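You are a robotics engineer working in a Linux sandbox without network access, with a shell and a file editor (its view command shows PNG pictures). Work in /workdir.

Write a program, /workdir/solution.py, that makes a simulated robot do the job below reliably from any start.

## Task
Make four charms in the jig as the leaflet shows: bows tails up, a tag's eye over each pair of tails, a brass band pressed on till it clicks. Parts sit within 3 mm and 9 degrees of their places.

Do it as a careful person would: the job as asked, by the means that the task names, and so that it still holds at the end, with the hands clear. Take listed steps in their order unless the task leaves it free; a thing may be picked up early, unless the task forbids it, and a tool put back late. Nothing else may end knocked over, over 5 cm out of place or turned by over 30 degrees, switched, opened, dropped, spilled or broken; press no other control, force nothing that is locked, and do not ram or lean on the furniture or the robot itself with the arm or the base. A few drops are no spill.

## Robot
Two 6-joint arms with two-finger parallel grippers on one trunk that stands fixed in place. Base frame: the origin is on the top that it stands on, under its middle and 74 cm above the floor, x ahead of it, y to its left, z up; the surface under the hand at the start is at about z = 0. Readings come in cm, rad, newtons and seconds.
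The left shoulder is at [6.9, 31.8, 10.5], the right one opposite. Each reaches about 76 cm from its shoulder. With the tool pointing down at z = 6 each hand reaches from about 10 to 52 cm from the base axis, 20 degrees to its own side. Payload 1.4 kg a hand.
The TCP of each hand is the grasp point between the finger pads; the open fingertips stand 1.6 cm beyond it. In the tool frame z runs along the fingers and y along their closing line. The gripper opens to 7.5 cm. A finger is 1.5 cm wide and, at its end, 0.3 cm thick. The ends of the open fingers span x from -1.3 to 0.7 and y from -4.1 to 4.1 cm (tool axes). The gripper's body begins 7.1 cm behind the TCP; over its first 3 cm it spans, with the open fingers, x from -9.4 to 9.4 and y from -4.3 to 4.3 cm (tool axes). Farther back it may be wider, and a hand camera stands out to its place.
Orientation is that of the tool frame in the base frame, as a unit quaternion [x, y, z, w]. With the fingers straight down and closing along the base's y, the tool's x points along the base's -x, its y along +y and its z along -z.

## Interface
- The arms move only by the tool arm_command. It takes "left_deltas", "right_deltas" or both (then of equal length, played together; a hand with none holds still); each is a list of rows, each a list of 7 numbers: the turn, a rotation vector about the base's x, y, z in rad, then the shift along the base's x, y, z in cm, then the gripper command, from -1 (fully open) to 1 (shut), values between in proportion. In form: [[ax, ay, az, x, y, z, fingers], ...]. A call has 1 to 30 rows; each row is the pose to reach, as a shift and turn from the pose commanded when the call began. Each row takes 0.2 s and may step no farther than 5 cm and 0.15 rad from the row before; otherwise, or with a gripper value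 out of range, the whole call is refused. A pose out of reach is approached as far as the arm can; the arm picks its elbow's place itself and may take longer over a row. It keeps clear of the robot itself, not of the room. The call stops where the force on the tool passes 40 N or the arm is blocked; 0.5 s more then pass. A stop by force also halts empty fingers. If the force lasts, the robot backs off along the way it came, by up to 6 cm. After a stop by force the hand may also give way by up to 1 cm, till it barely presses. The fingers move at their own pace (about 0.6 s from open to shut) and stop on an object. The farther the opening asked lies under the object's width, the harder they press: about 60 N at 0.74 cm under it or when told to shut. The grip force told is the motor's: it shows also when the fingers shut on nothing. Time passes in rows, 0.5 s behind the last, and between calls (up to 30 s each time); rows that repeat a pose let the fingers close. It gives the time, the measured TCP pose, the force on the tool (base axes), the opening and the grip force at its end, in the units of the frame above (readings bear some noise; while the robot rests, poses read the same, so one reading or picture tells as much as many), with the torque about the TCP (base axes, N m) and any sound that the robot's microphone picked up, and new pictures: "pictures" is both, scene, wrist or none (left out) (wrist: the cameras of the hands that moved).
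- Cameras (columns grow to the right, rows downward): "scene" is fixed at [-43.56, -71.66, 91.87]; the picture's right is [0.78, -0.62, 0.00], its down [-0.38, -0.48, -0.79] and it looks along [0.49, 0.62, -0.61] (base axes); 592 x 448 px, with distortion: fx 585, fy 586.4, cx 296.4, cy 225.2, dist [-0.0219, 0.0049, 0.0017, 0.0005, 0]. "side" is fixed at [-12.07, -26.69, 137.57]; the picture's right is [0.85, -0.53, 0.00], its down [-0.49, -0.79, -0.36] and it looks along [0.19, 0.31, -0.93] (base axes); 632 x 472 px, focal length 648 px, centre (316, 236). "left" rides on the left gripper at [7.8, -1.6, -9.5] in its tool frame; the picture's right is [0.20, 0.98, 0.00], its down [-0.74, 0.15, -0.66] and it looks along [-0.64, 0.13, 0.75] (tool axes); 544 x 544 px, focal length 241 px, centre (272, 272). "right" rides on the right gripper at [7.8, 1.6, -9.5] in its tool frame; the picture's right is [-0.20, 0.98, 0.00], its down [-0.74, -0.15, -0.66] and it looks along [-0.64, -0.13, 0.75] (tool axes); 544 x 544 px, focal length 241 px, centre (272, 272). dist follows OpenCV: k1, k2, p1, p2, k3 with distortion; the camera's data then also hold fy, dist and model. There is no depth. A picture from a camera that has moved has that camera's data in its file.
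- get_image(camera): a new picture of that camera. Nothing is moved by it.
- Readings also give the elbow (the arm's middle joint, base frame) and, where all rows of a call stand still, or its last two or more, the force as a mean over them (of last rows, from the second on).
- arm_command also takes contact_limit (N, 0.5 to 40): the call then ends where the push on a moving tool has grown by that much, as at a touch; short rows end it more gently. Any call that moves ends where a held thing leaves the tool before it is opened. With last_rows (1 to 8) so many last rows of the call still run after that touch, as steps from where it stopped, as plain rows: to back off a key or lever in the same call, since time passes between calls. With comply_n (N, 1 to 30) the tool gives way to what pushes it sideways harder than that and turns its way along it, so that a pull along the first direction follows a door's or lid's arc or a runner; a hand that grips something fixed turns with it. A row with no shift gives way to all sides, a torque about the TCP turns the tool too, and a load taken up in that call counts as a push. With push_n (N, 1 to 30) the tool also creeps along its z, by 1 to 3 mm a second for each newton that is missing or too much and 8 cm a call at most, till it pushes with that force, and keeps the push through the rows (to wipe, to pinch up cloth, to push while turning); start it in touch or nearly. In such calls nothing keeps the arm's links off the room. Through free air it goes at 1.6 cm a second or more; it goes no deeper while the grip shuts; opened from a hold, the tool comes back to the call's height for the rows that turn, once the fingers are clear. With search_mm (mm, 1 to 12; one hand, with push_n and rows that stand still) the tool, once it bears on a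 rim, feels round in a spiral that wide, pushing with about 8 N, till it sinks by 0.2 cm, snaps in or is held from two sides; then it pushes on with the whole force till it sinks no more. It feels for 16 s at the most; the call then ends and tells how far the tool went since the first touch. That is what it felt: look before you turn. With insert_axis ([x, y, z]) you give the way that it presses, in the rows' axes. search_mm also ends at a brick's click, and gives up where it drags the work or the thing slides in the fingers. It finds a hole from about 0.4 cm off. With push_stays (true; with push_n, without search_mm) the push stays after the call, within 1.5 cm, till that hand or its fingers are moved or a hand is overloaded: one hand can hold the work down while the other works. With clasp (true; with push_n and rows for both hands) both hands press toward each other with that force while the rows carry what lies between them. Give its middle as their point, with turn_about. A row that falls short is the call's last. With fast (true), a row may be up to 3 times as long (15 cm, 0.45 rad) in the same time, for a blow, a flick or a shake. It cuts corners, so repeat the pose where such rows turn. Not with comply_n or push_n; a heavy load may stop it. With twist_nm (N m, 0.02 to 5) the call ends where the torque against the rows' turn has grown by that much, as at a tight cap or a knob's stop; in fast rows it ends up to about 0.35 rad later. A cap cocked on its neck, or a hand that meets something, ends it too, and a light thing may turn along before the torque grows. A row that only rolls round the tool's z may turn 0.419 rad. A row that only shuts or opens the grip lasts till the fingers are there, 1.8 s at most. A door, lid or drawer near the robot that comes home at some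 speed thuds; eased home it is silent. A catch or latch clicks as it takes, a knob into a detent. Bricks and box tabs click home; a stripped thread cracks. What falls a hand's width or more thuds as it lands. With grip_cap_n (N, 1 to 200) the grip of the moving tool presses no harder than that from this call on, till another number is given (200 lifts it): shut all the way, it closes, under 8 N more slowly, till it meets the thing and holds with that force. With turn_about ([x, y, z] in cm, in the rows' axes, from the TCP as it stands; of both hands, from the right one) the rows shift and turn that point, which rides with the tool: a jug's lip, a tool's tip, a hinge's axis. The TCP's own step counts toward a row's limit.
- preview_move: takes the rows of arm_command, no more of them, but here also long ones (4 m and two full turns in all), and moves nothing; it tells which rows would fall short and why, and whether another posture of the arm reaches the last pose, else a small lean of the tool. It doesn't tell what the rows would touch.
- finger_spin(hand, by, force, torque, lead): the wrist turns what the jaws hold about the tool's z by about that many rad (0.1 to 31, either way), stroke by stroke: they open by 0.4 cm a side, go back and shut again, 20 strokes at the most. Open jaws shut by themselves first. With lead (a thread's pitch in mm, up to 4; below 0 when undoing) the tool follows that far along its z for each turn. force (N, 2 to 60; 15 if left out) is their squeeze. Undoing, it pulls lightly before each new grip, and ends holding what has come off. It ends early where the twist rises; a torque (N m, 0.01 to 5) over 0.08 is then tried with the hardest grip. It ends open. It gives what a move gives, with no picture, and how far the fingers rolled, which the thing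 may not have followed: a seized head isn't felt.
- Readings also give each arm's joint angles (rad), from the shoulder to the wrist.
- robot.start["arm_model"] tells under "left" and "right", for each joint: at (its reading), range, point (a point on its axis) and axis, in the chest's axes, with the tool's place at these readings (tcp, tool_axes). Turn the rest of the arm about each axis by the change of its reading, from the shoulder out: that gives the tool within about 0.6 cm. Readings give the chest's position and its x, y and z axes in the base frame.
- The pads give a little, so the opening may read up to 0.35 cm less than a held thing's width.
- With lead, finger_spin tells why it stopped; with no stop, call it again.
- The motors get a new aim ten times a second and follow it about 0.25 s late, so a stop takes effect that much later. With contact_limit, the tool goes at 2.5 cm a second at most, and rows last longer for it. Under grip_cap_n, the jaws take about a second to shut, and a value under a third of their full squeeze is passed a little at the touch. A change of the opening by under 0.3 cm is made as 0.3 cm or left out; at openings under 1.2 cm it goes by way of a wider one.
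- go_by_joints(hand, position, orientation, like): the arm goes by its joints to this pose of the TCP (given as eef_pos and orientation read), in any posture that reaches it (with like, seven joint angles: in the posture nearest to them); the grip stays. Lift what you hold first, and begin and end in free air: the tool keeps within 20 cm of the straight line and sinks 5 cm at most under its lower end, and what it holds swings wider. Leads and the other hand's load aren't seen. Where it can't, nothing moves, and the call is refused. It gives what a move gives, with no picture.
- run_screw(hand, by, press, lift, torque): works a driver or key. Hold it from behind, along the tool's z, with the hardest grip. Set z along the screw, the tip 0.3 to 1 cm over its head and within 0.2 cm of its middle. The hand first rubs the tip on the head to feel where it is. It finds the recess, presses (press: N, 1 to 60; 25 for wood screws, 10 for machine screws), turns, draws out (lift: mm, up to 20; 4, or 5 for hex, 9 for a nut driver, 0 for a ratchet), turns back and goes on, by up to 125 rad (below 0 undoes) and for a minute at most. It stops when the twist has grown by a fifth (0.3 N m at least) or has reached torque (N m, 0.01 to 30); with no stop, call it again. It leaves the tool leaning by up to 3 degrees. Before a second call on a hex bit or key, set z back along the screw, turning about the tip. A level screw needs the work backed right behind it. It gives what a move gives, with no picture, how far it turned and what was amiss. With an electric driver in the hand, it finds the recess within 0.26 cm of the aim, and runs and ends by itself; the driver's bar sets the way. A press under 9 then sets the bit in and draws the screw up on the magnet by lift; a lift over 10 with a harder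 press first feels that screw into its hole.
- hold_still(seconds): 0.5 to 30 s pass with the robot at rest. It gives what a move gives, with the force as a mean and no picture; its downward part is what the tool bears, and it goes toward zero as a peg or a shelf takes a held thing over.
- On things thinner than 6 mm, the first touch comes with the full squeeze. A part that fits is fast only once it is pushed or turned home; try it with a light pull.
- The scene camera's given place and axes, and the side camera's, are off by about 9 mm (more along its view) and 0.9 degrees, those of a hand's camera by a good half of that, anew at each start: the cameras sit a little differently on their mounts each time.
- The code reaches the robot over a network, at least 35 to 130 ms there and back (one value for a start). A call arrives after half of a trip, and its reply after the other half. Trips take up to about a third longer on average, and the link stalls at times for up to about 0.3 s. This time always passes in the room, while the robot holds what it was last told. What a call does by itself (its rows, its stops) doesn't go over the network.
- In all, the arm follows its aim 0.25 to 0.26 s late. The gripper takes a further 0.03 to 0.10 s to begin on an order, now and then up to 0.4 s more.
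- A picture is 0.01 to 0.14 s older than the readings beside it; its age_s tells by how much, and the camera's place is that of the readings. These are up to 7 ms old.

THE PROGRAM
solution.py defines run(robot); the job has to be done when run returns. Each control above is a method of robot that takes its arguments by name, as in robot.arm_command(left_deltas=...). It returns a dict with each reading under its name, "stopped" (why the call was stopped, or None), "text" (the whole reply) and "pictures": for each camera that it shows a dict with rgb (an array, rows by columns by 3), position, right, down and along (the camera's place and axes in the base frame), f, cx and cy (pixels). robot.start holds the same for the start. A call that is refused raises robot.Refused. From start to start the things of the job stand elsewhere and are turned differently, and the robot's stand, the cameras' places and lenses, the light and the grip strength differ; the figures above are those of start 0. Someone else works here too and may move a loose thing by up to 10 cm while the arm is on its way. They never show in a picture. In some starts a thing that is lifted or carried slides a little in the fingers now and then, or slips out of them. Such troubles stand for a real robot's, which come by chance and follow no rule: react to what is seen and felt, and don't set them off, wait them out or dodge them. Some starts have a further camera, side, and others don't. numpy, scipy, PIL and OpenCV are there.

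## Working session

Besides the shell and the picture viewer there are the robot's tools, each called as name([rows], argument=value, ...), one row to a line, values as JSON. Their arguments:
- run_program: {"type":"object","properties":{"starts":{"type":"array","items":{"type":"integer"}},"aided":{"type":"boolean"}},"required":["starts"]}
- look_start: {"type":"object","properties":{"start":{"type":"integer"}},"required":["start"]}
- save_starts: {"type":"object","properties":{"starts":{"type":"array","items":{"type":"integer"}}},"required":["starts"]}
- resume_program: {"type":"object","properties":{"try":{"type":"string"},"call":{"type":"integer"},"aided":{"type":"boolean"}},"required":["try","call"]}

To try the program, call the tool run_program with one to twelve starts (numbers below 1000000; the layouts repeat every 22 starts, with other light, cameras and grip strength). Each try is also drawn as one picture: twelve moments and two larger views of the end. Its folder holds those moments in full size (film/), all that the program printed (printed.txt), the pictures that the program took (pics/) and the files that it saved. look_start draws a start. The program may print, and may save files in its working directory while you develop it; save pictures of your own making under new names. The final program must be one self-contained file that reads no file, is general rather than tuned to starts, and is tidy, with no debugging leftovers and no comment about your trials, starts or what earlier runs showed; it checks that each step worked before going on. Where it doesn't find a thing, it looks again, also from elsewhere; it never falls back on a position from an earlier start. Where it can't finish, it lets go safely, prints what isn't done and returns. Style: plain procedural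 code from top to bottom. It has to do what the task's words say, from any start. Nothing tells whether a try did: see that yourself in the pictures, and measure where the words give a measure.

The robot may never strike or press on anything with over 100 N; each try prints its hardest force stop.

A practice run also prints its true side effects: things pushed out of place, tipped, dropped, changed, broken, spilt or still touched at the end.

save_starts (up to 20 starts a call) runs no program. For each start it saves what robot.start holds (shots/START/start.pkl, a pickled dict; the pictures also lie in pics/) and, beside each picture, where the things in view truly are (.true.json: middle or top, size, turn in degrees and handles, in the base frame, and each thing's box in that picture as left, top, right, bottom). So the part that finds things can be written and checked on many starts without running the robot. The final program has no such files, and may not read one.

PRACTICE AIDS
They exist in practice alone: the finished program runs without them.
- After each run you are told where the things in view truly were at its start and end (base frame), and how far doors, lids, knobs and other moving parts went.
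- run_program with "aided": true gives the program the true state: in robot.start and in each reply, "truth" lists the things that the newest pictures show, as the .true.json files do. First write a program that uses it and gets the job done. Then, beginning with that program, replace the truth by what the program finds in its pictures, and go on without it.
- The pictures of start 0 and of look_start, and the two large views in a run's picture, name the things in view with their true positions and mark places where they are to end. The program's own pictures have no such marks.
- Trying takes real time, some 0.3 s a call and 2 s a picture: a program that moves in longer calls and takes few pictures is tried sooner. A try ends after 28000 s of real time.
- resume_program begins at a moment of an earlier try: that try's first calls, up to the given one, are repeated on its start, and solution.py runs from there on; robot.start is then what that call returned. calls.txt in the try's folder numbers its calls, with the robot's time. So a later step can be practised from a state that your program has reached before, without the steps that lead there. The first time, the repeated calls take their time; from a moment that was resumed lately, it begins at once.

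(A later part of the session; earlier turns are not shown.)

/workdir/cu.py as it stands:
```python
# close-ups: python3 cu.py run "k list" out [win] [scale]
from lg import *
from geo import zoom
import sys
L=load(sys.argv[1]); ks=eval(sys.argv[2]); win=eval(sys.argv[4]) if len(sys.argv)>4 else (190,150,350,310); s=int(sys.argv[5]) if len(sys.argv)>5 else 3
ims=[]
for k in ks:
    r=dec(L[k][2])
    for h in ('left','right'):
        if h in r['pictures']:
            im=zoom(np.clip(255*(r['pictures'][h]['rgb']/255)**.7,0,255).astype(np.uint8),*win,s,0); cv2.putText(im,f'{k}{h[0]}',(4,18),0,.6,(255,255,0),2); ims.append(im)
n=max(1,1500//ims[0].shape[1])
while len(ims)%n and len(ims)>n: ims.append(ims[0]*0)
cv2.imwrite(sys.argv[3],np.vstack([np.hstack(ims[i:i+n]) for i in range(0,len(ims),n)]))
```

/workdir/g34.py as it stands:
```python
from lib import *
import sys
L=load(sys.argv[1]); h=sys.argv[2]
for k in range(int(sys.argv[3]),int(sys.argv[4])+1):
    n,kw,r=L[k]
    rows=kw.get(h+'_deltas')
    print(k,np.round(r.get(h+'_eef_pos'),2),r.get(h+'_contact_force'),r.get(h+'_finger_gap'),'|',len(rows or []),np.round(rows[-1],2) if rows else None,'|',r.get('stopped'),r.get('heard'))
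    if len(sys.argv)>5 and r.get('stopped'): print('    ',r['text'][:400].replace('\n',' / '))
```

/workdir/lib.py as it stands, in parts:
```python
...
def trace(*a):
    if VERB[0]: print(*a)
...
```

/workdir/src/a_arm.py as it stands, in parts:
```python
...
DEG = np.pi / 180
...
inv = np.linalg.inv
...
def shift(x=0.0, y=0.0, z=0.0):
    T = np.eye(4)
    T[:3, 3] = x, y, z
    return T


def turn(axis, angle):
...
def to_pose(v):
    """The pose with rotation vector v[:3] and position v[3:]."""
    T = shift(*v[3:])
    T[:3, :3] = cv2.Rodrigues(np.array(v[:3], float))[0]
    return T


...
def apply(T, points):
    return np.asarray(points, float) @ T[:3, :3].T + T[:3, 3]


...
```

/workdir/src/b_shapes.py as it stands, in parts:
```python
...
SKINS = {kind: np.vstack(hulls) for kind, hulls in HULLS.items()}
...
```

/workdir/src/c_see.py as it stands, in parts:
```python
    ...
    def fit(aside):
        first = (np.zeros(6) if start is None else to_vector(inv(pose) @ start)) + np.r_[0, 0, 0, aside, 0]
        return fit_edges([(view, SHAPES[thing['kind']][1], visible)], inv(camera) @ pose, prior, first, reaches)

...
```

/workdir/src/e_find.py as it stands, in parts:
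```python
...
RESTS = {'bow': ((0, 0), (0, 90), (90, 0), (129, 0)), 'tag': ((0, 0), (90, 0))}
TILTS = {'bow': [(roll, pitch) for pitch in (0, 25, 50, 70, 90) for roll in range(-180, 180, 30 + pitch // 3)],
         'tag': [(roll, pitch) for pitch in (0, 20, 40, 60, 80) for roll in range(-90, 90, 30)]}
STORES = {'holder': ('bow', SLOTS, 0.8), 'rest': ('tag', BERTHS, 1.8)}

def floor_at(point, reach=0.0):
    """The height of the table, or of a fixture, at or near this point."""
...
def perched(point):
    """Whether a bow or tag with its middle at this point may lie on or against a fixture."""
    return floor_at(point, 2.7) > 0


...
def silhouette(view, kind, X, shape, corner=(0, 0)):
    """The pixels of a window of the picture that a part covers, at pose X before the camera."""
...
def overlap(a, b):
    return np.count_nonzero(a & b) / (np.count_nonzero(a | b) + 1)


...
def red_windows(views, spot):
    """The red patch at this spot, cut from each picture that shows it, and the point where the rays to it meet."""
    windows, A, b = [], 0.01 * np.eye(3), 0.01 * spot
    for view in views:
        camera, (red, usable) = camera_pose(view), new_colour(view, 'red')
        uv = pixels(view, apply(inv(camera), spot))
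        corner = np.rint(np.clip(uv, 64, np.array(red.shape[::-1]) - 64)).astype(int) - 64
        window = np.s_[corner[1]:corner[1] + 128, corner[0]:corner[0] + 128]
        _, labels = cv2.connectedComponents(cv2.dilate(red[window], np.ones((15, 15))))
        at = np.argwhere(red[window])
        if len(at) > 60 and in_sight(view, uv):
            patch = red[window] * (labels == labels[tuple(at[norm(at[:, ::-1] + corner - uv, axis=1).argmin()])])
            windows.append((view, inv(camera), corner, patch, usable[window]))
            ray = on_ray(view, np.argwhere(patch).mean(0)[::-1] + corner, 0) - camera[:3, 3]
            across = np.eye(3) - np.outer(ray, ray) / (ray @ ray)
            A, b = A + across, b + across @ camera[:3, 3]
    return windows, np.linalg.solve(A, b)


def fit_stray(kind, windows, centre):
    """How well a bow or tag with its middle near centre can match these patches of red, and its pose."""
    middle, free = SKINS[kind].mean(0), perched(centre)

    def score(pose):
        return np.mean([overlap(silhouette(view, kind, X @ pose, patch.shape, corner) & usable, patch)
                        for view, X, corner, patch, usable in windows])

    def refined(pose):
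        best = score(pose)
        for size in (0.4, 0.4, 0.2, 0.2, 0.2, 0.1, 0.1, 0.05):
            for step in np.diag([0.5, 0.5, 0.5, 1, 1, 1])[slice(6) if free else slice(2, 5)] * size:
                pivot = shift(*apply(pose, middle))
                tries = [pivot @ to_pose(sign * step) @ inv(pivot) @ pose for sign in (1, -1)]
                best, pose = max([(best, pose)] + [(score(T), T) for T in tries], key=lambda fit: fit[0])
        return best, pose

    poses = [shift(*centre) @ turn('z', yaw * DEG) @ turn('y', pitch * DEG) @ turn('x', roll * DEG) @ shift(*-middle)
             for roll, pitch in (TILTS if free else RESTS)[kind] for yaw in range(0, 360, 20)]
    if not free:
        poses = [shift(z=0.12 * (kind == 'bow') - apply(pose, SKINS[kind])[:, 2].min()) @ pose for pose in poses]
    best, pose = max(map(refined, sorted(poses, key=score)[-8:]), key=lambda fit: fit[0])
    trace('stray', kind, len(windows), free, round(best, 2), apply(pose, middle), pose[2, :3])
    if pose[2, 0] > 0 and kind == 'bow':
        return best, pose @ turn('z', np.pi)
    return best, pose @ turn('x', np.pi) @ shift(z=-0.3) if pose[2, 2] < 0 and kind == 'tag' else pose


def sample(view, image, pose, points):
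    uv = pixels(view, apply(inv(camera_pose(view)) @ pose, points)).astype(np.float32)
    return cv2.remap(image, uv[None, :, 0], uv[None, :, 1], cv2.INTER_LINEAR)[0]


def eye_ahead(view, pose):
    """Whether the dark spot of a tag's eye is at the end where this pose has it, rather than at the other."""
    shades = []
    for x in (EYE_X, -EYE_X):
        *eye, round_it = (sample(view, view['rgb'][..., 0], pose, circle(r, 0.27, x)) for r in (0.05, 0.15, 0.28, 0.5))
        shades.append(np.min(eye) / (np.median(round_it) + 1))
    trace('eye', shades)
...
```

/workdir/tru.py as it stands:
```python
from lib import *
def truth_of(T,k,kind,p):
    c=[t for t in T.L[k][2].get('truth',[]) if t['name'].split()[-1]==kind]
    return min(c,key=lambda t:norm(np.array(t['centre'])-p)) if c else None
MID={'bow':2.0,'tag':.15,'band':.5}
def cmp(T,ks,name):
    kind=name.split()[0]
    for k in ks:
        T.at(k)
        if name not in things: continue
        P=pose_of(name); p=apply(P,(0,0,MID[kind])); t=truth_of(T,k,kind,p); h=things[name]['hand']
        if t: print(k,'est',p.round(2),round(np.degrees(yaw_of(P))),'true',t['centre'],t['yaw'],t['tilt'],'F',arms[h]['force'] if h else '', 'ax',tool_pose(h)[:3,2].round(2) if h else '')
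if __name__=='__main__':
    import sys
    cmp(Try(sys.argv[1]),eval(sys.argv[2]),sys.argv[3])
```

View /workdir/v/a.png

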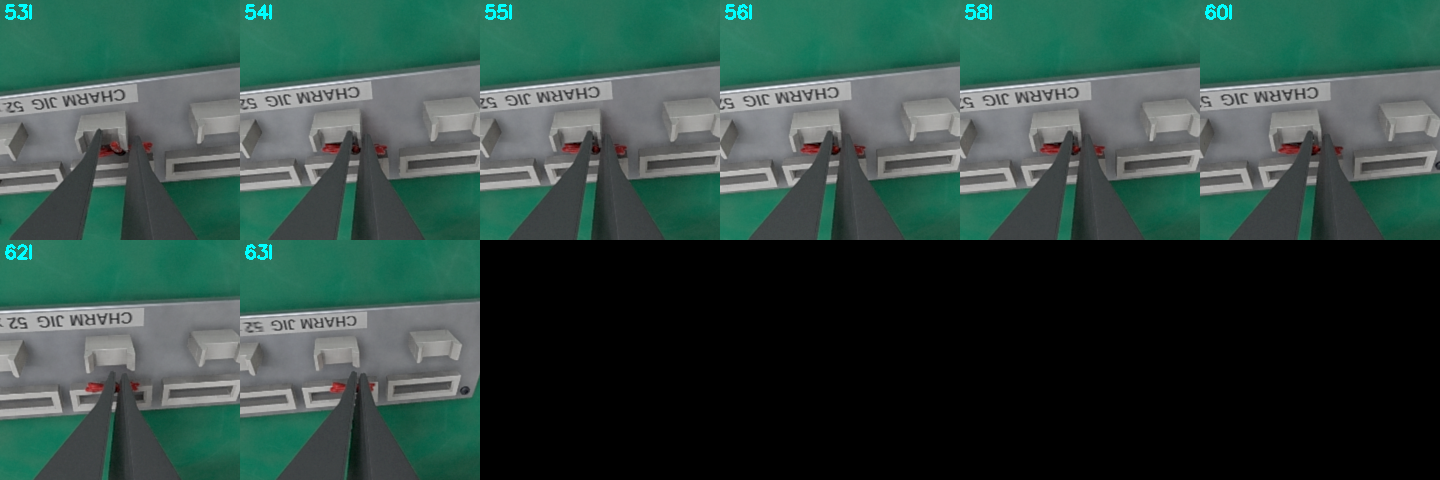

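```bash
cd /workdir && cat g33.py; python3 g33.py 025_start9 025_start11 025_start5 2>&1 | cut -c1-200 | head -50
```

```text
# every close inspection of a run: refit offline, compare with truth;  python3 g33.py run [k ...] draws
import sys,time
from tru import *
VERB[0]=False
def inspections(d):
    T=Try(d); out=[]
    for line in open(f'runs/{d}/trace.txt'):
        w=line.replace('[',' ').replace(']',' ').split()
        if len(w)>3 and w[1]=='stray' and w[2]=='bow': out.append((int(w[0]),np.array([float(x) for x in w[6:9]])))
    return T,out
def views_at(T,k):
    vs=[]; j=k
    while len(vs)<5 and j>k-7:
        v=T.at(j)
        if v is not None and 0.5<v['gap']<1.1 and tool_pose(v['hand'])[2,3]>9.3 and not held_by(v['hand']): vs.append(dict(v,camera=camera_pose(v)))
        elif v is not None: break
        j-=1
    T.at(k)
    return vs[::-1][-4:]
if __name__=='__main__':
  draw=[a for a in sys.argv[1:] if ':' in a]; ims=[]
  for d in ([a for a in sys.argv[1:] if ':' not in a] or sorted({a.split(':')[0] for a in draw})):
    T,ins=inspections(d)
    for k,c in ins:
        if draw and f'{d}:{k}' not in draw: continue
        vs=views_at(T,k); W,centre=red_windows(vs,c)
        if len(W)<2: print(d,k,'few views',len(vs),len(W)); continue
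        fits={kind:fit_stray(kind,W,centre) for kind in ('bow','tag')}; kind=max(fits,key=lambda q:fits[q][0]); s,P=fits[kind]
        ts=[t for j in range(k-3,k+1) for t in T.L[j][2].get('truth',[]) if t['name'].split()[-1] in('bow','tag')]; t=min(ts,key=lambda t:norm(np.array(t['centre'])-centre)); tk=t['name'].split()[-1]
        jt=[u for j in range(k-3,k+1) for u in T.L[j][2].get('truth',[]) if 'jig' in u['name']]
        p=apply(P,(0,0,MID[kind])); tilt=np.degrees(np.arccos(P[2,2])); tt=t['tilt'] if tk=='bow' else min(t['tilt'],180-t['tilt'])
        print(d[4:],k,len(W),'P' if perched(centre) else '-',kind,round(s,2),'/',round(min(f[0] for f in fits.values()),2),p.round(1),round(tilt),'| true',tk,t['centre'],tt,'dz',round(p[2]-t['centre'][2],2),'BAD' if tk!=kind or abs(tilt-tt)>15 or abs(p[2]-t['centre'][2])>.4 else '')
        if draw:
            for v,X,corner,patch,usable in W+[W[-1]]*(4-len(W)):
                im=overlay(v,[],(corner[0]+14,corner[1]+14,corner[0]+114,corner[1]+114),3)
                for h in HULLS[kind]: cv2.polylines(im,[cv2.convexHull(((pixels(v,apply(X@P,h))+.5-corner-14)*3).astype(np.int32))],True,(255,255,0))
                cv2.putText(im,f'{d[4:]} {k}',(4,18),0,.5,(255,255,0),1); ims.append(im)
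  if ims: sheet(ims,'v/a.png',4)
start9 45 3 P bow 0.74 / 0.67 [25.4 15.9  0.8] 101 | true bow [25.6, 16.1, 0.7] 108 dz 0.15 
start9 64 4 - bow 0.78 / 0.59 [26.8 10.5  0.4] 90 | true bow [27.0, 10.9, 0.4] 90 dz -0.02 
start9 141 4 P tag 0.6 / 0.37 [20.6 16.9  2.4] 52 | true tag [20.6, 17.2, 2.2] 32 dz 0.2 BAD
start9 172 4 P tag 0.88 / 0.51 [19.7 20.6  1. ] 14 | true tag [19.7, 20.8, 1.0] 0 dz -0.02 
start9 226 3 P tag 0.86 / 0.59 [19.5 21.   1.9] 62 | true tag [19.7, 20.8, 1.0] 0 dz 0.86 BAD
start9 230 4 P bow 0.78 / 0.61 [19.6  9.9  2.9] 0 | true bow [19.7, 10.2, 2.8] 0 dz 0.07 
start9 293 3 P tag 0.88 / 0.59 [19.6 20.6  1.4] 26 | true tag [19.7, 20.8, 1.0] 0 dz 0.39 BAD
start9 296 3 P tag 0.94 / 0.56 [17.7 14.8  0.9] 9 | true tag [17.8, 15.0, 1.0] 0 dz -0.14 
start9 320 4 - tag 0.9 / 0.5 [ 9.  10.   0.2] 0 | true tag [9.2, 10.1, 0.2] 0 dz -0.05 
start11 51 3 P bow 0.81 / 0.6 [24.4 -9.2  2.8] 1 | true bow [24.7, -8.5, 2.8] 0 dz 0.04 
start11 113 4 P tag 0.86 / 0.52 [24.1 -8.2  1. ] 15 | true tag [24.5, -7.5, 1.0] 0 dz 0.03 BAD
start11 162 3 P bow 0.75 / 0.61 [ 22.4 -15.4   3.2] 81 | true bow [22.8, -14.7, 3.3] 82 dz -0.11 
start11 166 4 P tag 0.86 / 0.53 [24.2 -8.1  0.8] 15 | true tag [24.5, -7.5, 1.0] 0 dz -0.19 BAD
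start11 183 3 - bow 0.81 / 0.47 [ 15.1 -15.3   1.4] 129 | true bow [15.5, -14.7, 1.3] 129 dz 0.09 
start11 248 4 P tag 0.94 / 0.51 [ 18.6 -18.5   0.4] 12 | true tag [19.0, -18.0, 0.2] 0 dz 0.16 
start11 252 4 P tag 0.87 / 0.53 [24.2 -8.1  0.9] 13 | true tag [24.5, -7.5, 1.0] 0 dz -0.11 
start11 270 2 - tag 0.94 / 0.5 [ 14.9 -22.6   0.2] 0 | true tag [15.3, -22.1, 0.2] 0 dz -0.05 
start5 47 3 P bow 0.74 / 0.6 [23.7  9.1  2.4] 45 | true bow [24.0, 9.1, 2.4] 45 dz 0.04 
start5 94 3 - bow 0.76 / 0.54 [34.8  6.2  2. ] 0 | true bow [35.2, 6.5, 2.0] 0 dz 0.0 
start5 156 3 P tag 0.92 / 0.56 [30.2  4.6  0.2] 17 | true tag [30.8, 4.7, 0.2] 0 dz 0.04 BAD
start5 189 4 P tag 0.9 / 0.54 [30.3  4.6  0.2] 14 | true tag [30.8, 4.8, 0.2] 0 dz -0.01 
start5 223 3 P tag 0.92 / 0.57 [30.3  4.6 -0. ] 10 | true tag [30.8, 4.8, 0.2] 0 dz -0.2 
start5 286 4 P tag 0.31 / 0.26 [25.2  3.8  5.6] 90 | true bow [26.1, 1.7, 3.7] 0 dz 1.87 BAD
start5 290 4 P tag 0.81 / 0.48 [30.5  4.5 -0.3] 11 | true tag [30.8, 4.8, 0.2] 0 dz -0.51 BAD
start5 412 4 P tag 0.8 / 0.49 [30.3  4.7  0.2] 9 | true tag [30.8, 4.8, 0.2] 0 dz -0.04 
start5 416 4 P bow 0.71 / 0.52 [23.5  1.5  2.4] 45 | true bow [24.1, 1.5, 2.4] 47 dz 0.05 
start5 420 3 - bow 0.46 / 0.36 [34.4  3.7  0.4] 90 | true bow [35.1, 3.3, 2.0] 0 dz -1.62 BAD
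start5 450 3 P tag 0.8 / 0.53 [30.2  4.9  0.7] 22 | true tag [30.8, 4.8, 0.2] 0 dz 0.46 BAD
start5 454 3 - bow 0.44 / 0.4 [34.3  3.6  0.4] 90 | true bow [35.1, 3.3, 2.0] 0 dz -1.62 BAD
start5 515 4 P tag 0.51 / 0.38 [26.   2.6  2.2] 15 | true tag [26.5, 2.9, 2.7] 3 dz -0.45 BAD
start5 519 4 P tag 0.36 / 0.25 [28.9  3.4  1.3] 20 | true tag [26.5, 2.9, 2.7] 3 dz -1.35 BAD
start5 551 4 P tag 0.37 / 0.25 [28.8  4.1  2. ] 38 | true tag [26.4, 3.0, 2.7] 1 dz -0.73 BAD
start5 555 4 P tag 0.5 / 0.34 [25.9  2.8  2.2] 19 | true tag [26.4, 3.0, 2.7] 1 dz -0.51 BAD
start5 577 4 P tag 0.51 / 0.37 [30.3  4.7 -0. ] 12 | true tag [31.1, 4.2, 0.6] 10 dz -0.61 BAD
start5 684 4 - tag 0.89 / 0.51 [ 32.6 -10.1   0.2] 0 | true tag [33.4, -9.8, 0.2] 0 dz -0.05 
start5 689 4 P tag 0.5 / 0.32 [30.1  4.7  0.2] 28 | true tag [31.1, 4.2, 0.6] 10 dz -0.45 BAD
```

```bash
cd /workdir && python3 g33.py 025_start5:286 025_start5:420 025_start9:226 025_start9:141 2>&1 | cut -c1-200 | head; awk '$1>=263 && $1<=292' runs/025_start5/trace.txt | grep -v align | grep -v travel | cut -c1-330 | head -20
```

```text
start5 286 4 P tag 0.31 / 0.26 [25.2  3.8  5.6] 90 | true bow [26.1, 1.7, 3.7] 0 dz 1.87 BAD
start5 420 3 - bow 0.46 / 0.36 [34.4  3.7  0.4] 90 | true bow [35.1, 3.3, 2.0] 0 dz -1.62 BAD
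start9 141 4 P tag 0.6 / 0.37 [20.6 16.9  2.4] 52 | true tag [20.6, 17.2, 2.2] 32 dz 0.2 BAD
start9 226 3 P tag 0.86 / 0.59 [19.5 21.   1.9] 62 | true tag [19.7, 20.8, 1.0] 0 dz 0.86 BAD
263 DROP bow 1 [25.583  1.331 10.145]
263 TROUBLE bow 2 the arm was stopped
282 parts brass [(array([ 35.4, -25.2,   0. ]), 6), (array([33.5, 10.4,  0. ]), 5), (array([32.3, -5.1,  0. ]), 6), (array([ 50.2, -24.5,   0. ]), 6)]
282 parts red [(array([25.9,  1.2,  1.6]), 4), (array([30.2,  4.2,  0. ]), 5)]
286 stray bow 4 True 0.38 [25.363  2.781  4.135] [ 0.03  -0.91   0.414]
286 stray tag 4 True 0.37 [25.363  2.631  4.335] [-0.485  0.869  0.1  ]
290 stray bow 4 True 0.48 [30.087  4.47  -0.697] [-0.828  0.287 -0.482]
290 stray tag 4 True 0.81 [30.587  4.47  -0.397] [ 0.054 -0.182  0.982]
290 plan bow 2 2 left 1.0714454675696532 [-0. -0. -1.] [26.344  1.597  0.798]
291 colour bow 8 1.0
292 miss [-0.327  0.51  -0.234] [-0.1 -1.2  1.3] ['holder', 'bow 2']
```

View /workdir/v/a.png

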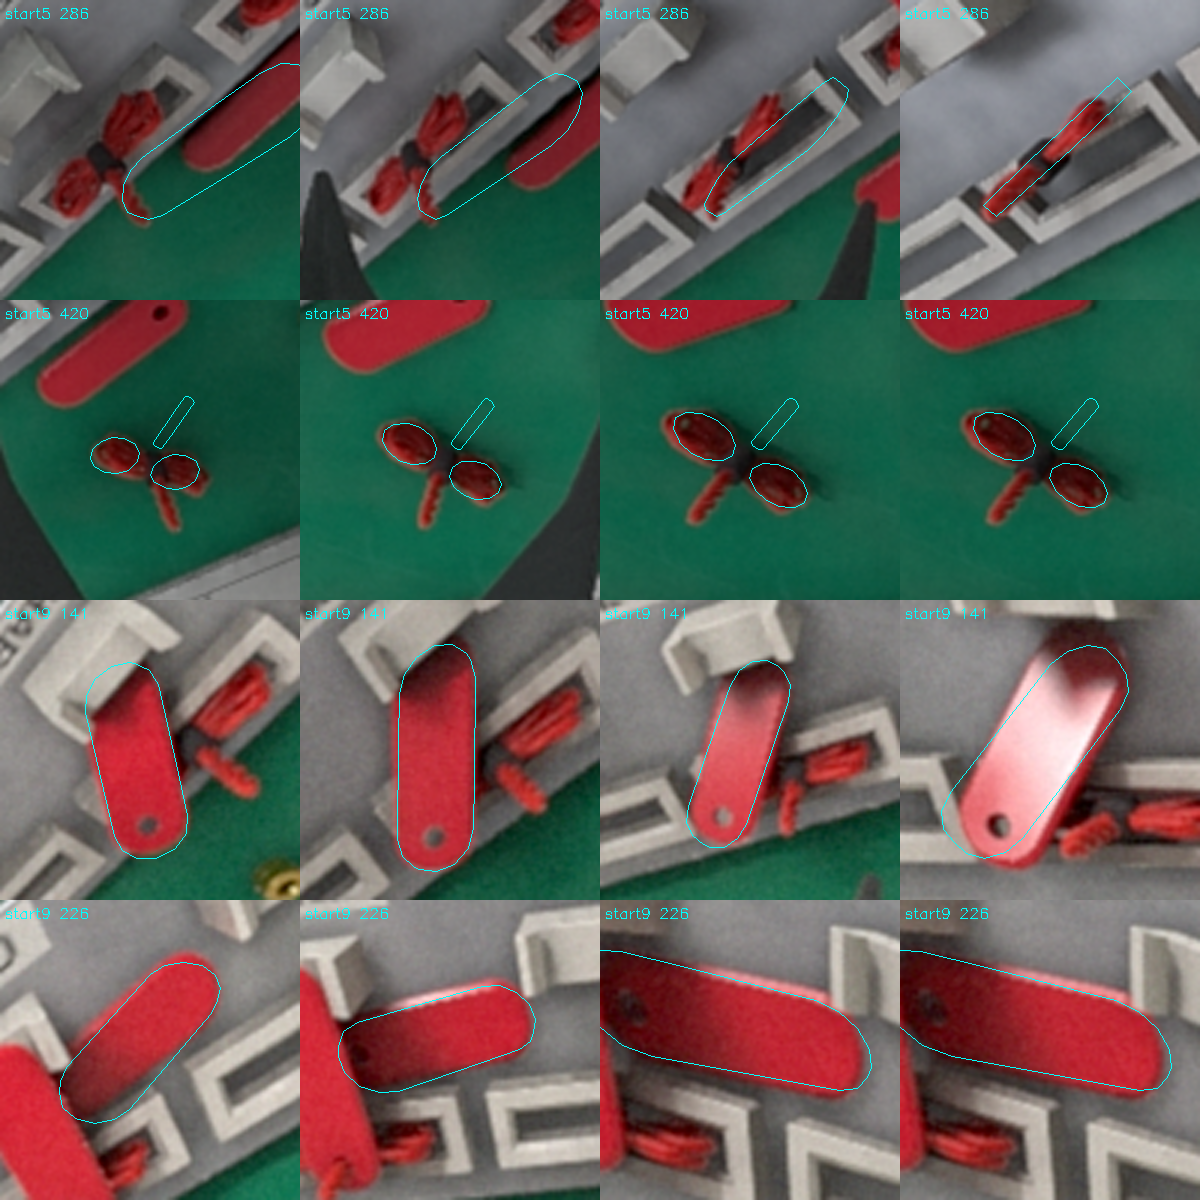

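```bash
cd /workdir && cp -r src old/src_025 && python3 - <<'E'
import re
def sub(f,a,b):
    s=open(f).read(); assert s.count(a)==1,(f,a,s.count(a)); open(f,'w').write(s.replace(a,b))
s=open('src/e_find.py').read()
i=s.index('def fit_stray'); j=s.index('def sample(')
s=s[:i]+'''def fit_stray(kind, windows, centre):
    """How well a bow or tag with its middle near centre can match these patches of red, its pose, and if it rests level."""
    middle = SKINS[kind].mean(0)

    def score(pose):
        return np.mean([overlap(silhouette(view, kind, X @ pose, patch.shape, corner) & usable, patch)
                        for view, X, corner, patch, usable in windows])

    def refined(pose, steps):
        best = score(pose)
        for size in (0.4, 0.4, 0.2, 0.2, 0.2, 0.1, 0.1, 0.05):
            for step in np.diag([0.5, 0.5, 0.5, 1, 1, 1])[steps] * size:
                pivot = shift(*apply(pose, middle))
                tries = [pivot @ to_pose(sign * step) @ inv(pivot) @ pose for sign in (1, -1)]
                best, pose = max([(best, pose)] + [(score(T), T) for T in tries], key=lambda fit: fit[0])
        return best, pose

    def fitted(tilts, floor=None):
        poses = [shift(*centre) @ turn('z', yaw * DEG) @ turn('y', pitch * DEG) @ turn('x', roll * DEG) @ shift(*-middle)
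                 for roll, pitch in tilts for yaw in range(0, 360, 20)]
        if floor is not None:
            poses = [shift(z=floor + 0.12 * (kind == 'bow') - apply(pose, SKINS[kind])[:, 2].min()) @ pose for pose in poses]
        return max((refined(pose, slice(6) if floor is None else slice(2, 5)) for pose in sorted(poses, key=score)[-8:]),
                   key=lambda fit: fit[0])

    floors = {floor_at(centre + (x, y, 0)) for x in (-0.8, 0, 0.8) for y in (-0.8, 0, 0.8)}
    fits = [(*fitted(RESTS[kind], floor), True) for floor in floors]
    if perched(centre):
        fits.append((*fitted(TILTS[kind]), False))
    best, pose, level = max(fits, key=lambda fit: fit[0] + LEVEL_BONUS[kind] * fit[2])
    trace('stray', kind, len(windows), level, round(best, 2), apply(pose, middle), pose[2, :3], [round(fit[0], 2) for fit in fits])
    if pose[2, 0] > 0 and kind == 'bow':
        pose = pose @ turn('z', np.pi)
    if pose[2, 2] < 0 and kind == 'tag':
        pose = pose @ turn('x', np.pi) @ shift(z=-0.3)
    return best, pose, level


'''+s[j:]
s=s.replace("STORES = {","LEVEL_BONUS = {'bow': 0.03, 'tag': 0.08}\nSTORES = {")
s=s.replace("np.ones((15, 15))","np.ones((19, 19))")
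open('src/e_find.py','w').write(s)
E
sed -i 's/s,P=fits\[kind\]/s,P,lev=fits[kind]/; s/,kind,round(s,2)/,kind,lev,round(s,2)/' g33.py
sed -i "s/^VERB\[0\]=False/VERB[0]=False\nLAST=[]\nimport lib\ndef _tr(*a):\n    if a[0]=='stray': LAST.append(a[-1])\nlib.trace=_tr/; s/'BAD' if tk!=kind/LAST[-2+(kind=='tag')],'BAD' if tk!=kind/" g33.py
(python3 g33.py 025_start9 025_start11 025_start5 > v/o1.txt 2>&1 &  python3 g33.py 025_start3 025_start10 025_start16 > v/o2.txt 2>&1; wait); cat v/o1.txt v/o2.txt | sed 's/np.float64//g' | cut -c1-200 | head -70
```

```text
start9 45 3 P bow True 0.71 / 0.6 [25.4 15.9  1.2] 90 | true bow [25.6, 16.1, 0.7] 108 dz 0.48 [(0.71), (0.69), (0.74)] BAD
start9 64 4 - bow True 0.78 / 0.59 [26.8 10.5  0.4] 90 | true bow [27.0, 10.9, 0.4] 90 dz -0.02 [(0.78)] 
start9 141 4 P tag True 0.58 / 0.36 [21.1 16.7  1.8] 0 | true tag [20.6, 17.2, 2.2] 32 dz -0.35 [(0.51), (0.58), (0.6)] BAD
start9 172 4 P tag True 0.87 / 0.51 [19.7 20.6  1. ] 0 | true tag [19.7, 20.8, 1.0] 0 dz -0.05 [(0.87), (0.88)] 
start9 226 3 P tag True 0.91 / 0.59 [19.7 20.5  1. ] 0 | true tag [19.7, 20.8, 1.0] 0 dz -0.05 [(0.91), (0.86)] 
start9 230 4 P bow True 0.78 / 0.57 [19.6  9.9  2.8] 0 | true bow [19.7, 10.2, 2.8] 0 dz 0.0 [(0.78), (0.78)] 
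start9 293 3 P tag True 0.91 / 0.59 [19.7 20.5  1. ] 0 | true tag [19.7, 20.8, 1.0] 0 dz -0.05 [(0.91), (0.88)] 
start9 296 3 P tag True 0.93 / 0.54 [17.7 14.8  1. ] 0 | true tag [17.8, 15.0, 1.0] 0 dz -0.05 [(0.93), (0.94)] 
start9 320 4 - tag True 0.9 / 0.5 [ 9.  10.   0.2] 0 | true tag [9.2, 10.1, 0.2] 0 dz -0.05 [(0.9)] 
start11 51 3 P bow True 0.79 / 0.57 [24.4 -9.2  2.8] 0 | true bow [24.7, -8.5, 2.8] 0 dz 0.0 [(0.79), (0.81)] 
start11 113 4 P tag True 0.84 / 0.52 [24.2 -8.1  1. ] 0 | true tag [24.5, -7.5, 1.0] 0 dz -0.05 [(0.84), (0.86)] 
start11 162 3 P bow False 0.75 / 0.61 [ 22.4 -15.4   3.2] 81 | true bow [22.8, -14.7, 3.3] 82 dz -0.11 [(0.67), (0.75)] 
start11 166 4 P tag True 0.83 / 0.52 [24.1 -8.1  1. ] 0 | true tag [24.5, -7.5, 1.0] 0 dz -0.05 [(0.83), (0.86)] 
start11 183 3 - bow True 0.81 / 0.47 [ 15.1 -15.3   1.4] 129 | true bow [15.5, -14.7, 1.3] 129 dz 0.09 [(0.81)] 
start11 248 4 P tag True 0.93 / 0.49 [ 18.6 -18.5   0.2] 0 | true tag [19.0, -18.0, 0.2] 0 dz -0.05 [(0.93), (0.94)] 
start11 252 4 P tag True 0.83 / 0.52 [24.1 -8.1  1. ] 0 | true tag [24.5, -7.5, 1.0] 0 dz -0.05 [(0.83), (0.87)] 
start11 270 2 - tag True 0.94 / 0.5 [ 14.9 -22.6   0.2] 0 | true tag [15.3, -22.1, 0.2] 0 dz -0.05 [(0.94)] 
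start5 47 3 P bow False 0.74 / 0.6 [23.7  9.1  2.4] 45 | true bow [24.0, 9.1, 2.4] 45 dz 0.04 [(0.48), (0.74)] 
start5 94 3 - bow True 0.76 / 0.54 [34.8  6.2  2. ] 0 | true bow [35.2, 6.5, 2.0] 0 dz 0.0 [(0.76)] 
start5 156 3 P tag True 0.88 / 0.56 [30.3  4.5  0.2] 0 | true tag [30.8, 4.7, 0.2] 0 dz -0.05 [(0.88), (0.92)] 
start5 189 4 P tag True 0.89 / 0.54 [30.3  4.6  0.2] 0 | true tag [30.8, 4.8, 0.2] 0 dz -0.05 [(0.89), (0.9)] 
start5 223 3 P tag True 0.88 / 0.57 [30.3  4.6  0.2] 0 | true tag [30.8, 4.8, 0.2] 0 dz -0.05 [(0.88), (0.92)] 
start5 286 4 P bow True 0.34 / 0.31 [25.5  2.   3.9] 90 | true bow [26.1, 1.7, 3.7] 0 dz 0.2 [(0.27), (0.34), (0.26)] BAD
start5 290 4 P tag True 0.81 / 0.47 [30.3  4.6  0.2] 0 | true tag [30.8, 4.8, 0.2] 0 dz -0.05 [(0.81), (0.81)] 
start5 412 4 P tag True 0.75 / 0.47 [30.3  4.7  0.2] 0 | true tag [30.8, 4.8, 0.2] 0 dz -0.05 [(0.75), (0.77)] 
start5 416 4 P bow False 0.71 / 0.52 [23.5  1.5  2.4] 45 | true bow [24.1, 1.5, 2.4] 47 dz 0.05 [(0.44), (0.71)] 
start5 420 3 - tag True 0.21 / 0.15 [32.   2.8  0.2] 0 | true tag [30.8, 4.8, 0.2] 0 dz -0.05 [(0.21)] 
start5 450 3 P tag True 0.79 / 0.51 [30.2  4.6  0.2] 0 | true tag [30.8, 4.8, 0.2] 0 dz -0.05 [(0.79), (0.81)] 
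start5 454 3 - tag True 0.22 / 0.15 [32.   2.7  0.2] 0 | true tag [30.8, 4.8, 0.2] 0 dz -0.05 [(0.22)] 
start5 515 4 P tag False 0.61 / 0.42 [25.6  3.2  3.4] 26 | true tag [26.5, 2.9, 2.7] 3 dz 0.68 [(0.38), (0.49), (0.61)] BAD
start5 519 4 P tag True 0.37 / 0.24 [28.8  3.9  1.8] 0 | true tag [26.5, 2.9, 2.7] 3 dz -0.85 [(0.34), (0.37), (0.31), (0.36)] BAD
start5 551 4 P tag True 0.35 / 0.25 [28.8  3.9  1.8] 0 | true tag [26.4, 3.0, 2.7] 1 dz -0.85 [(0.32), (0.35), (0.37)] BAD
start5 555 4 P tag False 0.59 / 0.4 [25.6  3.2  3.2] 22 | true tag [26.4, 3.0, 2.7] 1 dz 0.53 [(0.36), (0.49), (0.59)] BAD
start5 577 4 P tag True 0.51 / 0.37 [30.2  4.8  0.2] 0 | true tag [31.1, 4.2, 0.6] 10 dz -0.45 [(0.51), (0.5)] BAD
start5 684 4 - tag True 0.89 / 0.51 [ 32.6 -10.1   0.2] 0 | true tag [33.4, -9.8, 0.2] 0 dz -0.05 [(0.89)] 
start5 689 4 P tag True 0.5 / 0.33 [30.1  4.8  0.2] 0 | true tag [31.1, 4.2, 0.6] 10 dz -0.45 [(0.5), (0.5)] BAD
start3 41 3 P bow True 0.82 / 0.56 [ 27.5 -11.2   3.7] 0 | true bow [27.6, -11.3, 3.7] 0 dz 0.0 [(0.49), (0.82), (0.82)] 
start3 105 4 P tag False 0.96 / 0.53 [29.3 -7.   1.1] 31 | true tag [29.3, -7.1, 1.2] 25 dz -0.07 [(0.72), (0.76), (0.96)] 
start3 124 3 - tag True 0.84 / 0.54 [35.3 -5.1  0.2] 0 | true tag [35.2, -5.1, 0.2] 0 dz -0.05 [(0.84)] 
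start3 175 2 P bow True 0.67 / 0.49 [ 23.7 -16.5   1.2] 90 | true bow [23.6, -16.7, 1.2] 90 dz -0.02 [(0.67), (0.69)] 
start3 202 2 P bow True 0.76 / 0.53 [ 23.9 -16.4   1.2] 90 | true bow [23.9, -16.5, 1.2] 90 dz -0.02 [(0.76), (0.77)] 
start3 230 2 P bow True 0.76 / 0.52 [ 23.8 -16.4   1.2] 90 | true bow [23.9, -16.5, 1.2] 90 dz -0.02 [(0.76), (0.78)] 
start3 258 3 P bow True 0.72 / 0.52 [ 23.9 -16.4   1.2] 90 | true bow [23.9, -16.5, 1.2] 90 dz -0.02 [(0.72), (0.75)] 
start3 287 3 P bow False 0.77 / 0.52 [ 23.8 -16.4   1.3] 96 | true bow [23.9, -16.5, 1.2] 90 dz 0.06 [(0.74), (0.77)] 
start10 114 2 P bow False 0.8 / 0.65 [17.4 22.4  3.4] 17 | true bow [16.9, 22.5, 3.3] 17 dz 0.08 [(0.66), (0.8)] 
start10 178 2 P tag True 0.88 / 0.52 [14.2 19.1  1. ] 0 | true tag [13.7, 19.2, 1.4] 11 dz -0.45 [(0.88), (0.94)] BAD
start10 197 4 - tag True 0.93 / 0.5 [25.2 20.   0.2] 0 | true tag [24.8, 20.1, 0.2] 0 dz -0.05 [(0.93)] 
start16 52 3 P bow False 0.68 / 0.43 [ 24.3 -11.5   2.9] 3 | true bow [24.3, -11.9, 2.8] 0 dz 0.14 [(0.64), (0.29), (0.25), (0.68)] 
start16 122 4 P tag True 0.85 / 0.49 [ 24.4 -13.1   1. ] 0 | true tag [24.3, -13.6, 1.0] 0 dz -0.05 [(0.85), (0.87)] 
start16 142 3 - tag True 0.95 / 0.5 [ 15.1 -12.9   0.2] 0 | true tag [15.0, -13.1, 0.2] 0 dz -0.05 [(0.95)] 
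025_start16 193 few views 0 0
start16 219 2 P bow True 0.67 / 0.49 [ 23.9 -16.1   1.2] 90 | true bow [23.6, -16.6, 1.2] 90 dz -0.02 [(0.67), (0.69)] 
start16 247 3 P bow True 0.69 / 0.5 [ 24.  -16.    1.2] 90 | true bow [23.7, -16.5, 1.2] 90 dz -0.02 [(0.69), (0.71)] 
start16 263 3 - bow True 0.79 / 0.6 [ 14.9 -15.8   0.4] 90 | true bow [14.8, -16.1, 0.4] 90 dz -0.02 [(0.79)] 
start16 333 4 P tag True 0.87 / 0.51 [ 19.8 -22.5   0.2] 0 | true tag [19.3, -23.0, 0.6] 17 dz -0.45 [(0.87), (0.93)] BAD
start16 352 2 - tag True 0.94 / 0.47 [ 14.7 -24.6   0.2] 0 | true tag [14.1, -24.8, 0.2] 0 dz -0.05 [(0.94)] 
```

```bash
cd /workdir && sed -i "s/np.ones((19, 19))/np.ones((15, 15))/; s/LEVEL_BONUS = {'bow': 0.03, 'tag': 0.08}/LEVEL_BONUS = {'bow': 0.02, 'tag': 0.05}/" src/e_find.py && awk '$1>=175 && $1<=300' runs/025_start3/trace.txt | grep -E "plan|closed|TROUBLE" | cut -c1-200 | head -20; python3 g34.py 025_start3 right 180 186 | cut -c1-220;  python3 g34.py 025_start3 right 207 213 | cut -c1-220; python3 cu.py 025_start3 "[180,181,182,183,184,185,207,208,209,210,211,212]" v/a.png "(210,170,330,290)" 2
```

```text
175 plan bow 20 None right 5.832892126608561 [ 0.968  0.02  -0.25 ] [ 36.022 -13.522   0.897]
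182 TROUBLE bow 2 the fingers missed the bow
202 plan bow 21 None right 8.335960703955482 [ 0.982  0.049 -0.18 ] [ 36.017 -13.517   1.051]
210 closed bow 21 1.04 [ 0.015 -0.02   0.005 -0.486 -0.592  1.003]
212 TROUBLE bow 2 the arm was stopped
230 plan bow 22 None right 11.043987449777227 [ 0.971  0.071 -0.23 ] [ 36.022 -13.522   0.889]
238 closed bow 22 1.03 [ 0.018 -0.025  0.013 -0.557 -0.542  1.104]
240 TROUBLE bow 2 the arm was stopped
258 plan bow 23 None right 14.434417466738633 [ 0.976  0.073 -0.205] [ 36.02  -13.52    0.956]
267 closed bow 23 0.74 [ 0.019 -0.014  0.014 -0.313 -0.541  1.015]
269 TROUBLE bow 2 the arm was stopped
287 plan bow 24 None right 17.07861105354385 [ 0.981  0.072 -0.181] [ 36.017 -13.517   1.05 ]
296 closed bow 24 0.96 [ 0.019 -0.018  0.011 -0.413 -0.57   1.134]
298 TROUBLE bow 2 the arm was stopped
180 [ 21.68 -15.7    2.89] [-1.1, -0.3, -0.9] 1.98 | 1 [0.01 0.01 0.   0.02 0.25 0.19 0.48] | None None
181 [ 21.71 -15.58   2.94] [-1.4, 0.3, -2.2] 1.99 | 1 [0.   0.01 0.   0.   0.11 0.08 0.48] | None None
182 [ 21.6  -15.37   3.02] [-1.1, 0.0, 0.7] 0.0 | 2 [-0. -0.  0.  0.  0.  0.  1.] | None None
183 [ 21.78 -14.88   3.06] [-0.6, 0.4, -0.1] 1.0 | 2 [-0.   -0.    0.    0.    0.    0.    0.73] | None None
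184 [ 21.69 -15.05   5.1 ] [0.0, -0.3, 0.7] 1.0 | 4 [ 0.02 -0.    0.   -0.05  0.23  2.47  0.73] | None None
185 [ 20.23 -14.55  10.95] [1.8, -1.2, -0.9] 1.0 | 4 [ 0.01 -0.01  0.   -1.52  0.51  5.81  0.73] | None None
186 [ 30.05 -13.25  13.37] [-4.5, -2.3, -2.9] 7.5 | 16 [ 0.31  0.09 -2.14  9.86  1.29  2.15 -1.  ] | None None
207 [ 22.08 -15.35   4.11] [-6.8, 1.6, 16.0] 2.11 | 1 [ 0.    0.01  0.   -0.07 -0.02 -0.49  0.43] | None None
208 [ 22.06 -15.35   4.08] [-9.3, 1.5, 18.1] 2.12 | 1 [ 0.    0.01 -0.   -0.01 -0.02 -0.21  0.43] | None None
209 [ 22.05 -15.35   4.07] [-11.0, 2.3, 18.0] 2.11 | 1 [ 0.    0.   -0.   -0.03 -0.01 -0.11  0.43] | None None
210 [ 21.85 -15.8    4.07] [-11.5, 4.1, 20.1] 1.04 | 2 [ 0.  0. -0.  0.  0.  0.  1.] | None None
211 [ 21.76 -15.66   4.58] [2.2, -0.7, -8.7] 0.49 | 5 [-0.01 -0.02  0.   -0.03 -0.11  3.64  1.  ] | None None
212 [ 20.57 -15.29  10.96] [1.4, -0.8, -1.4] 0.0 | 3 [-0.   -0.02  0.   -1.28  0.46  5.79  1.  ] | stopped in row 3 (right hand): the held thing left the tool; the commanded pose is now the measured one None
213 [ 20.59 -15.28  10.94] [0.1, -0.2, 0.1] 1.0 | 2 [-0.    0.   -0.    0.    0.    0.    0.73] | None None
```

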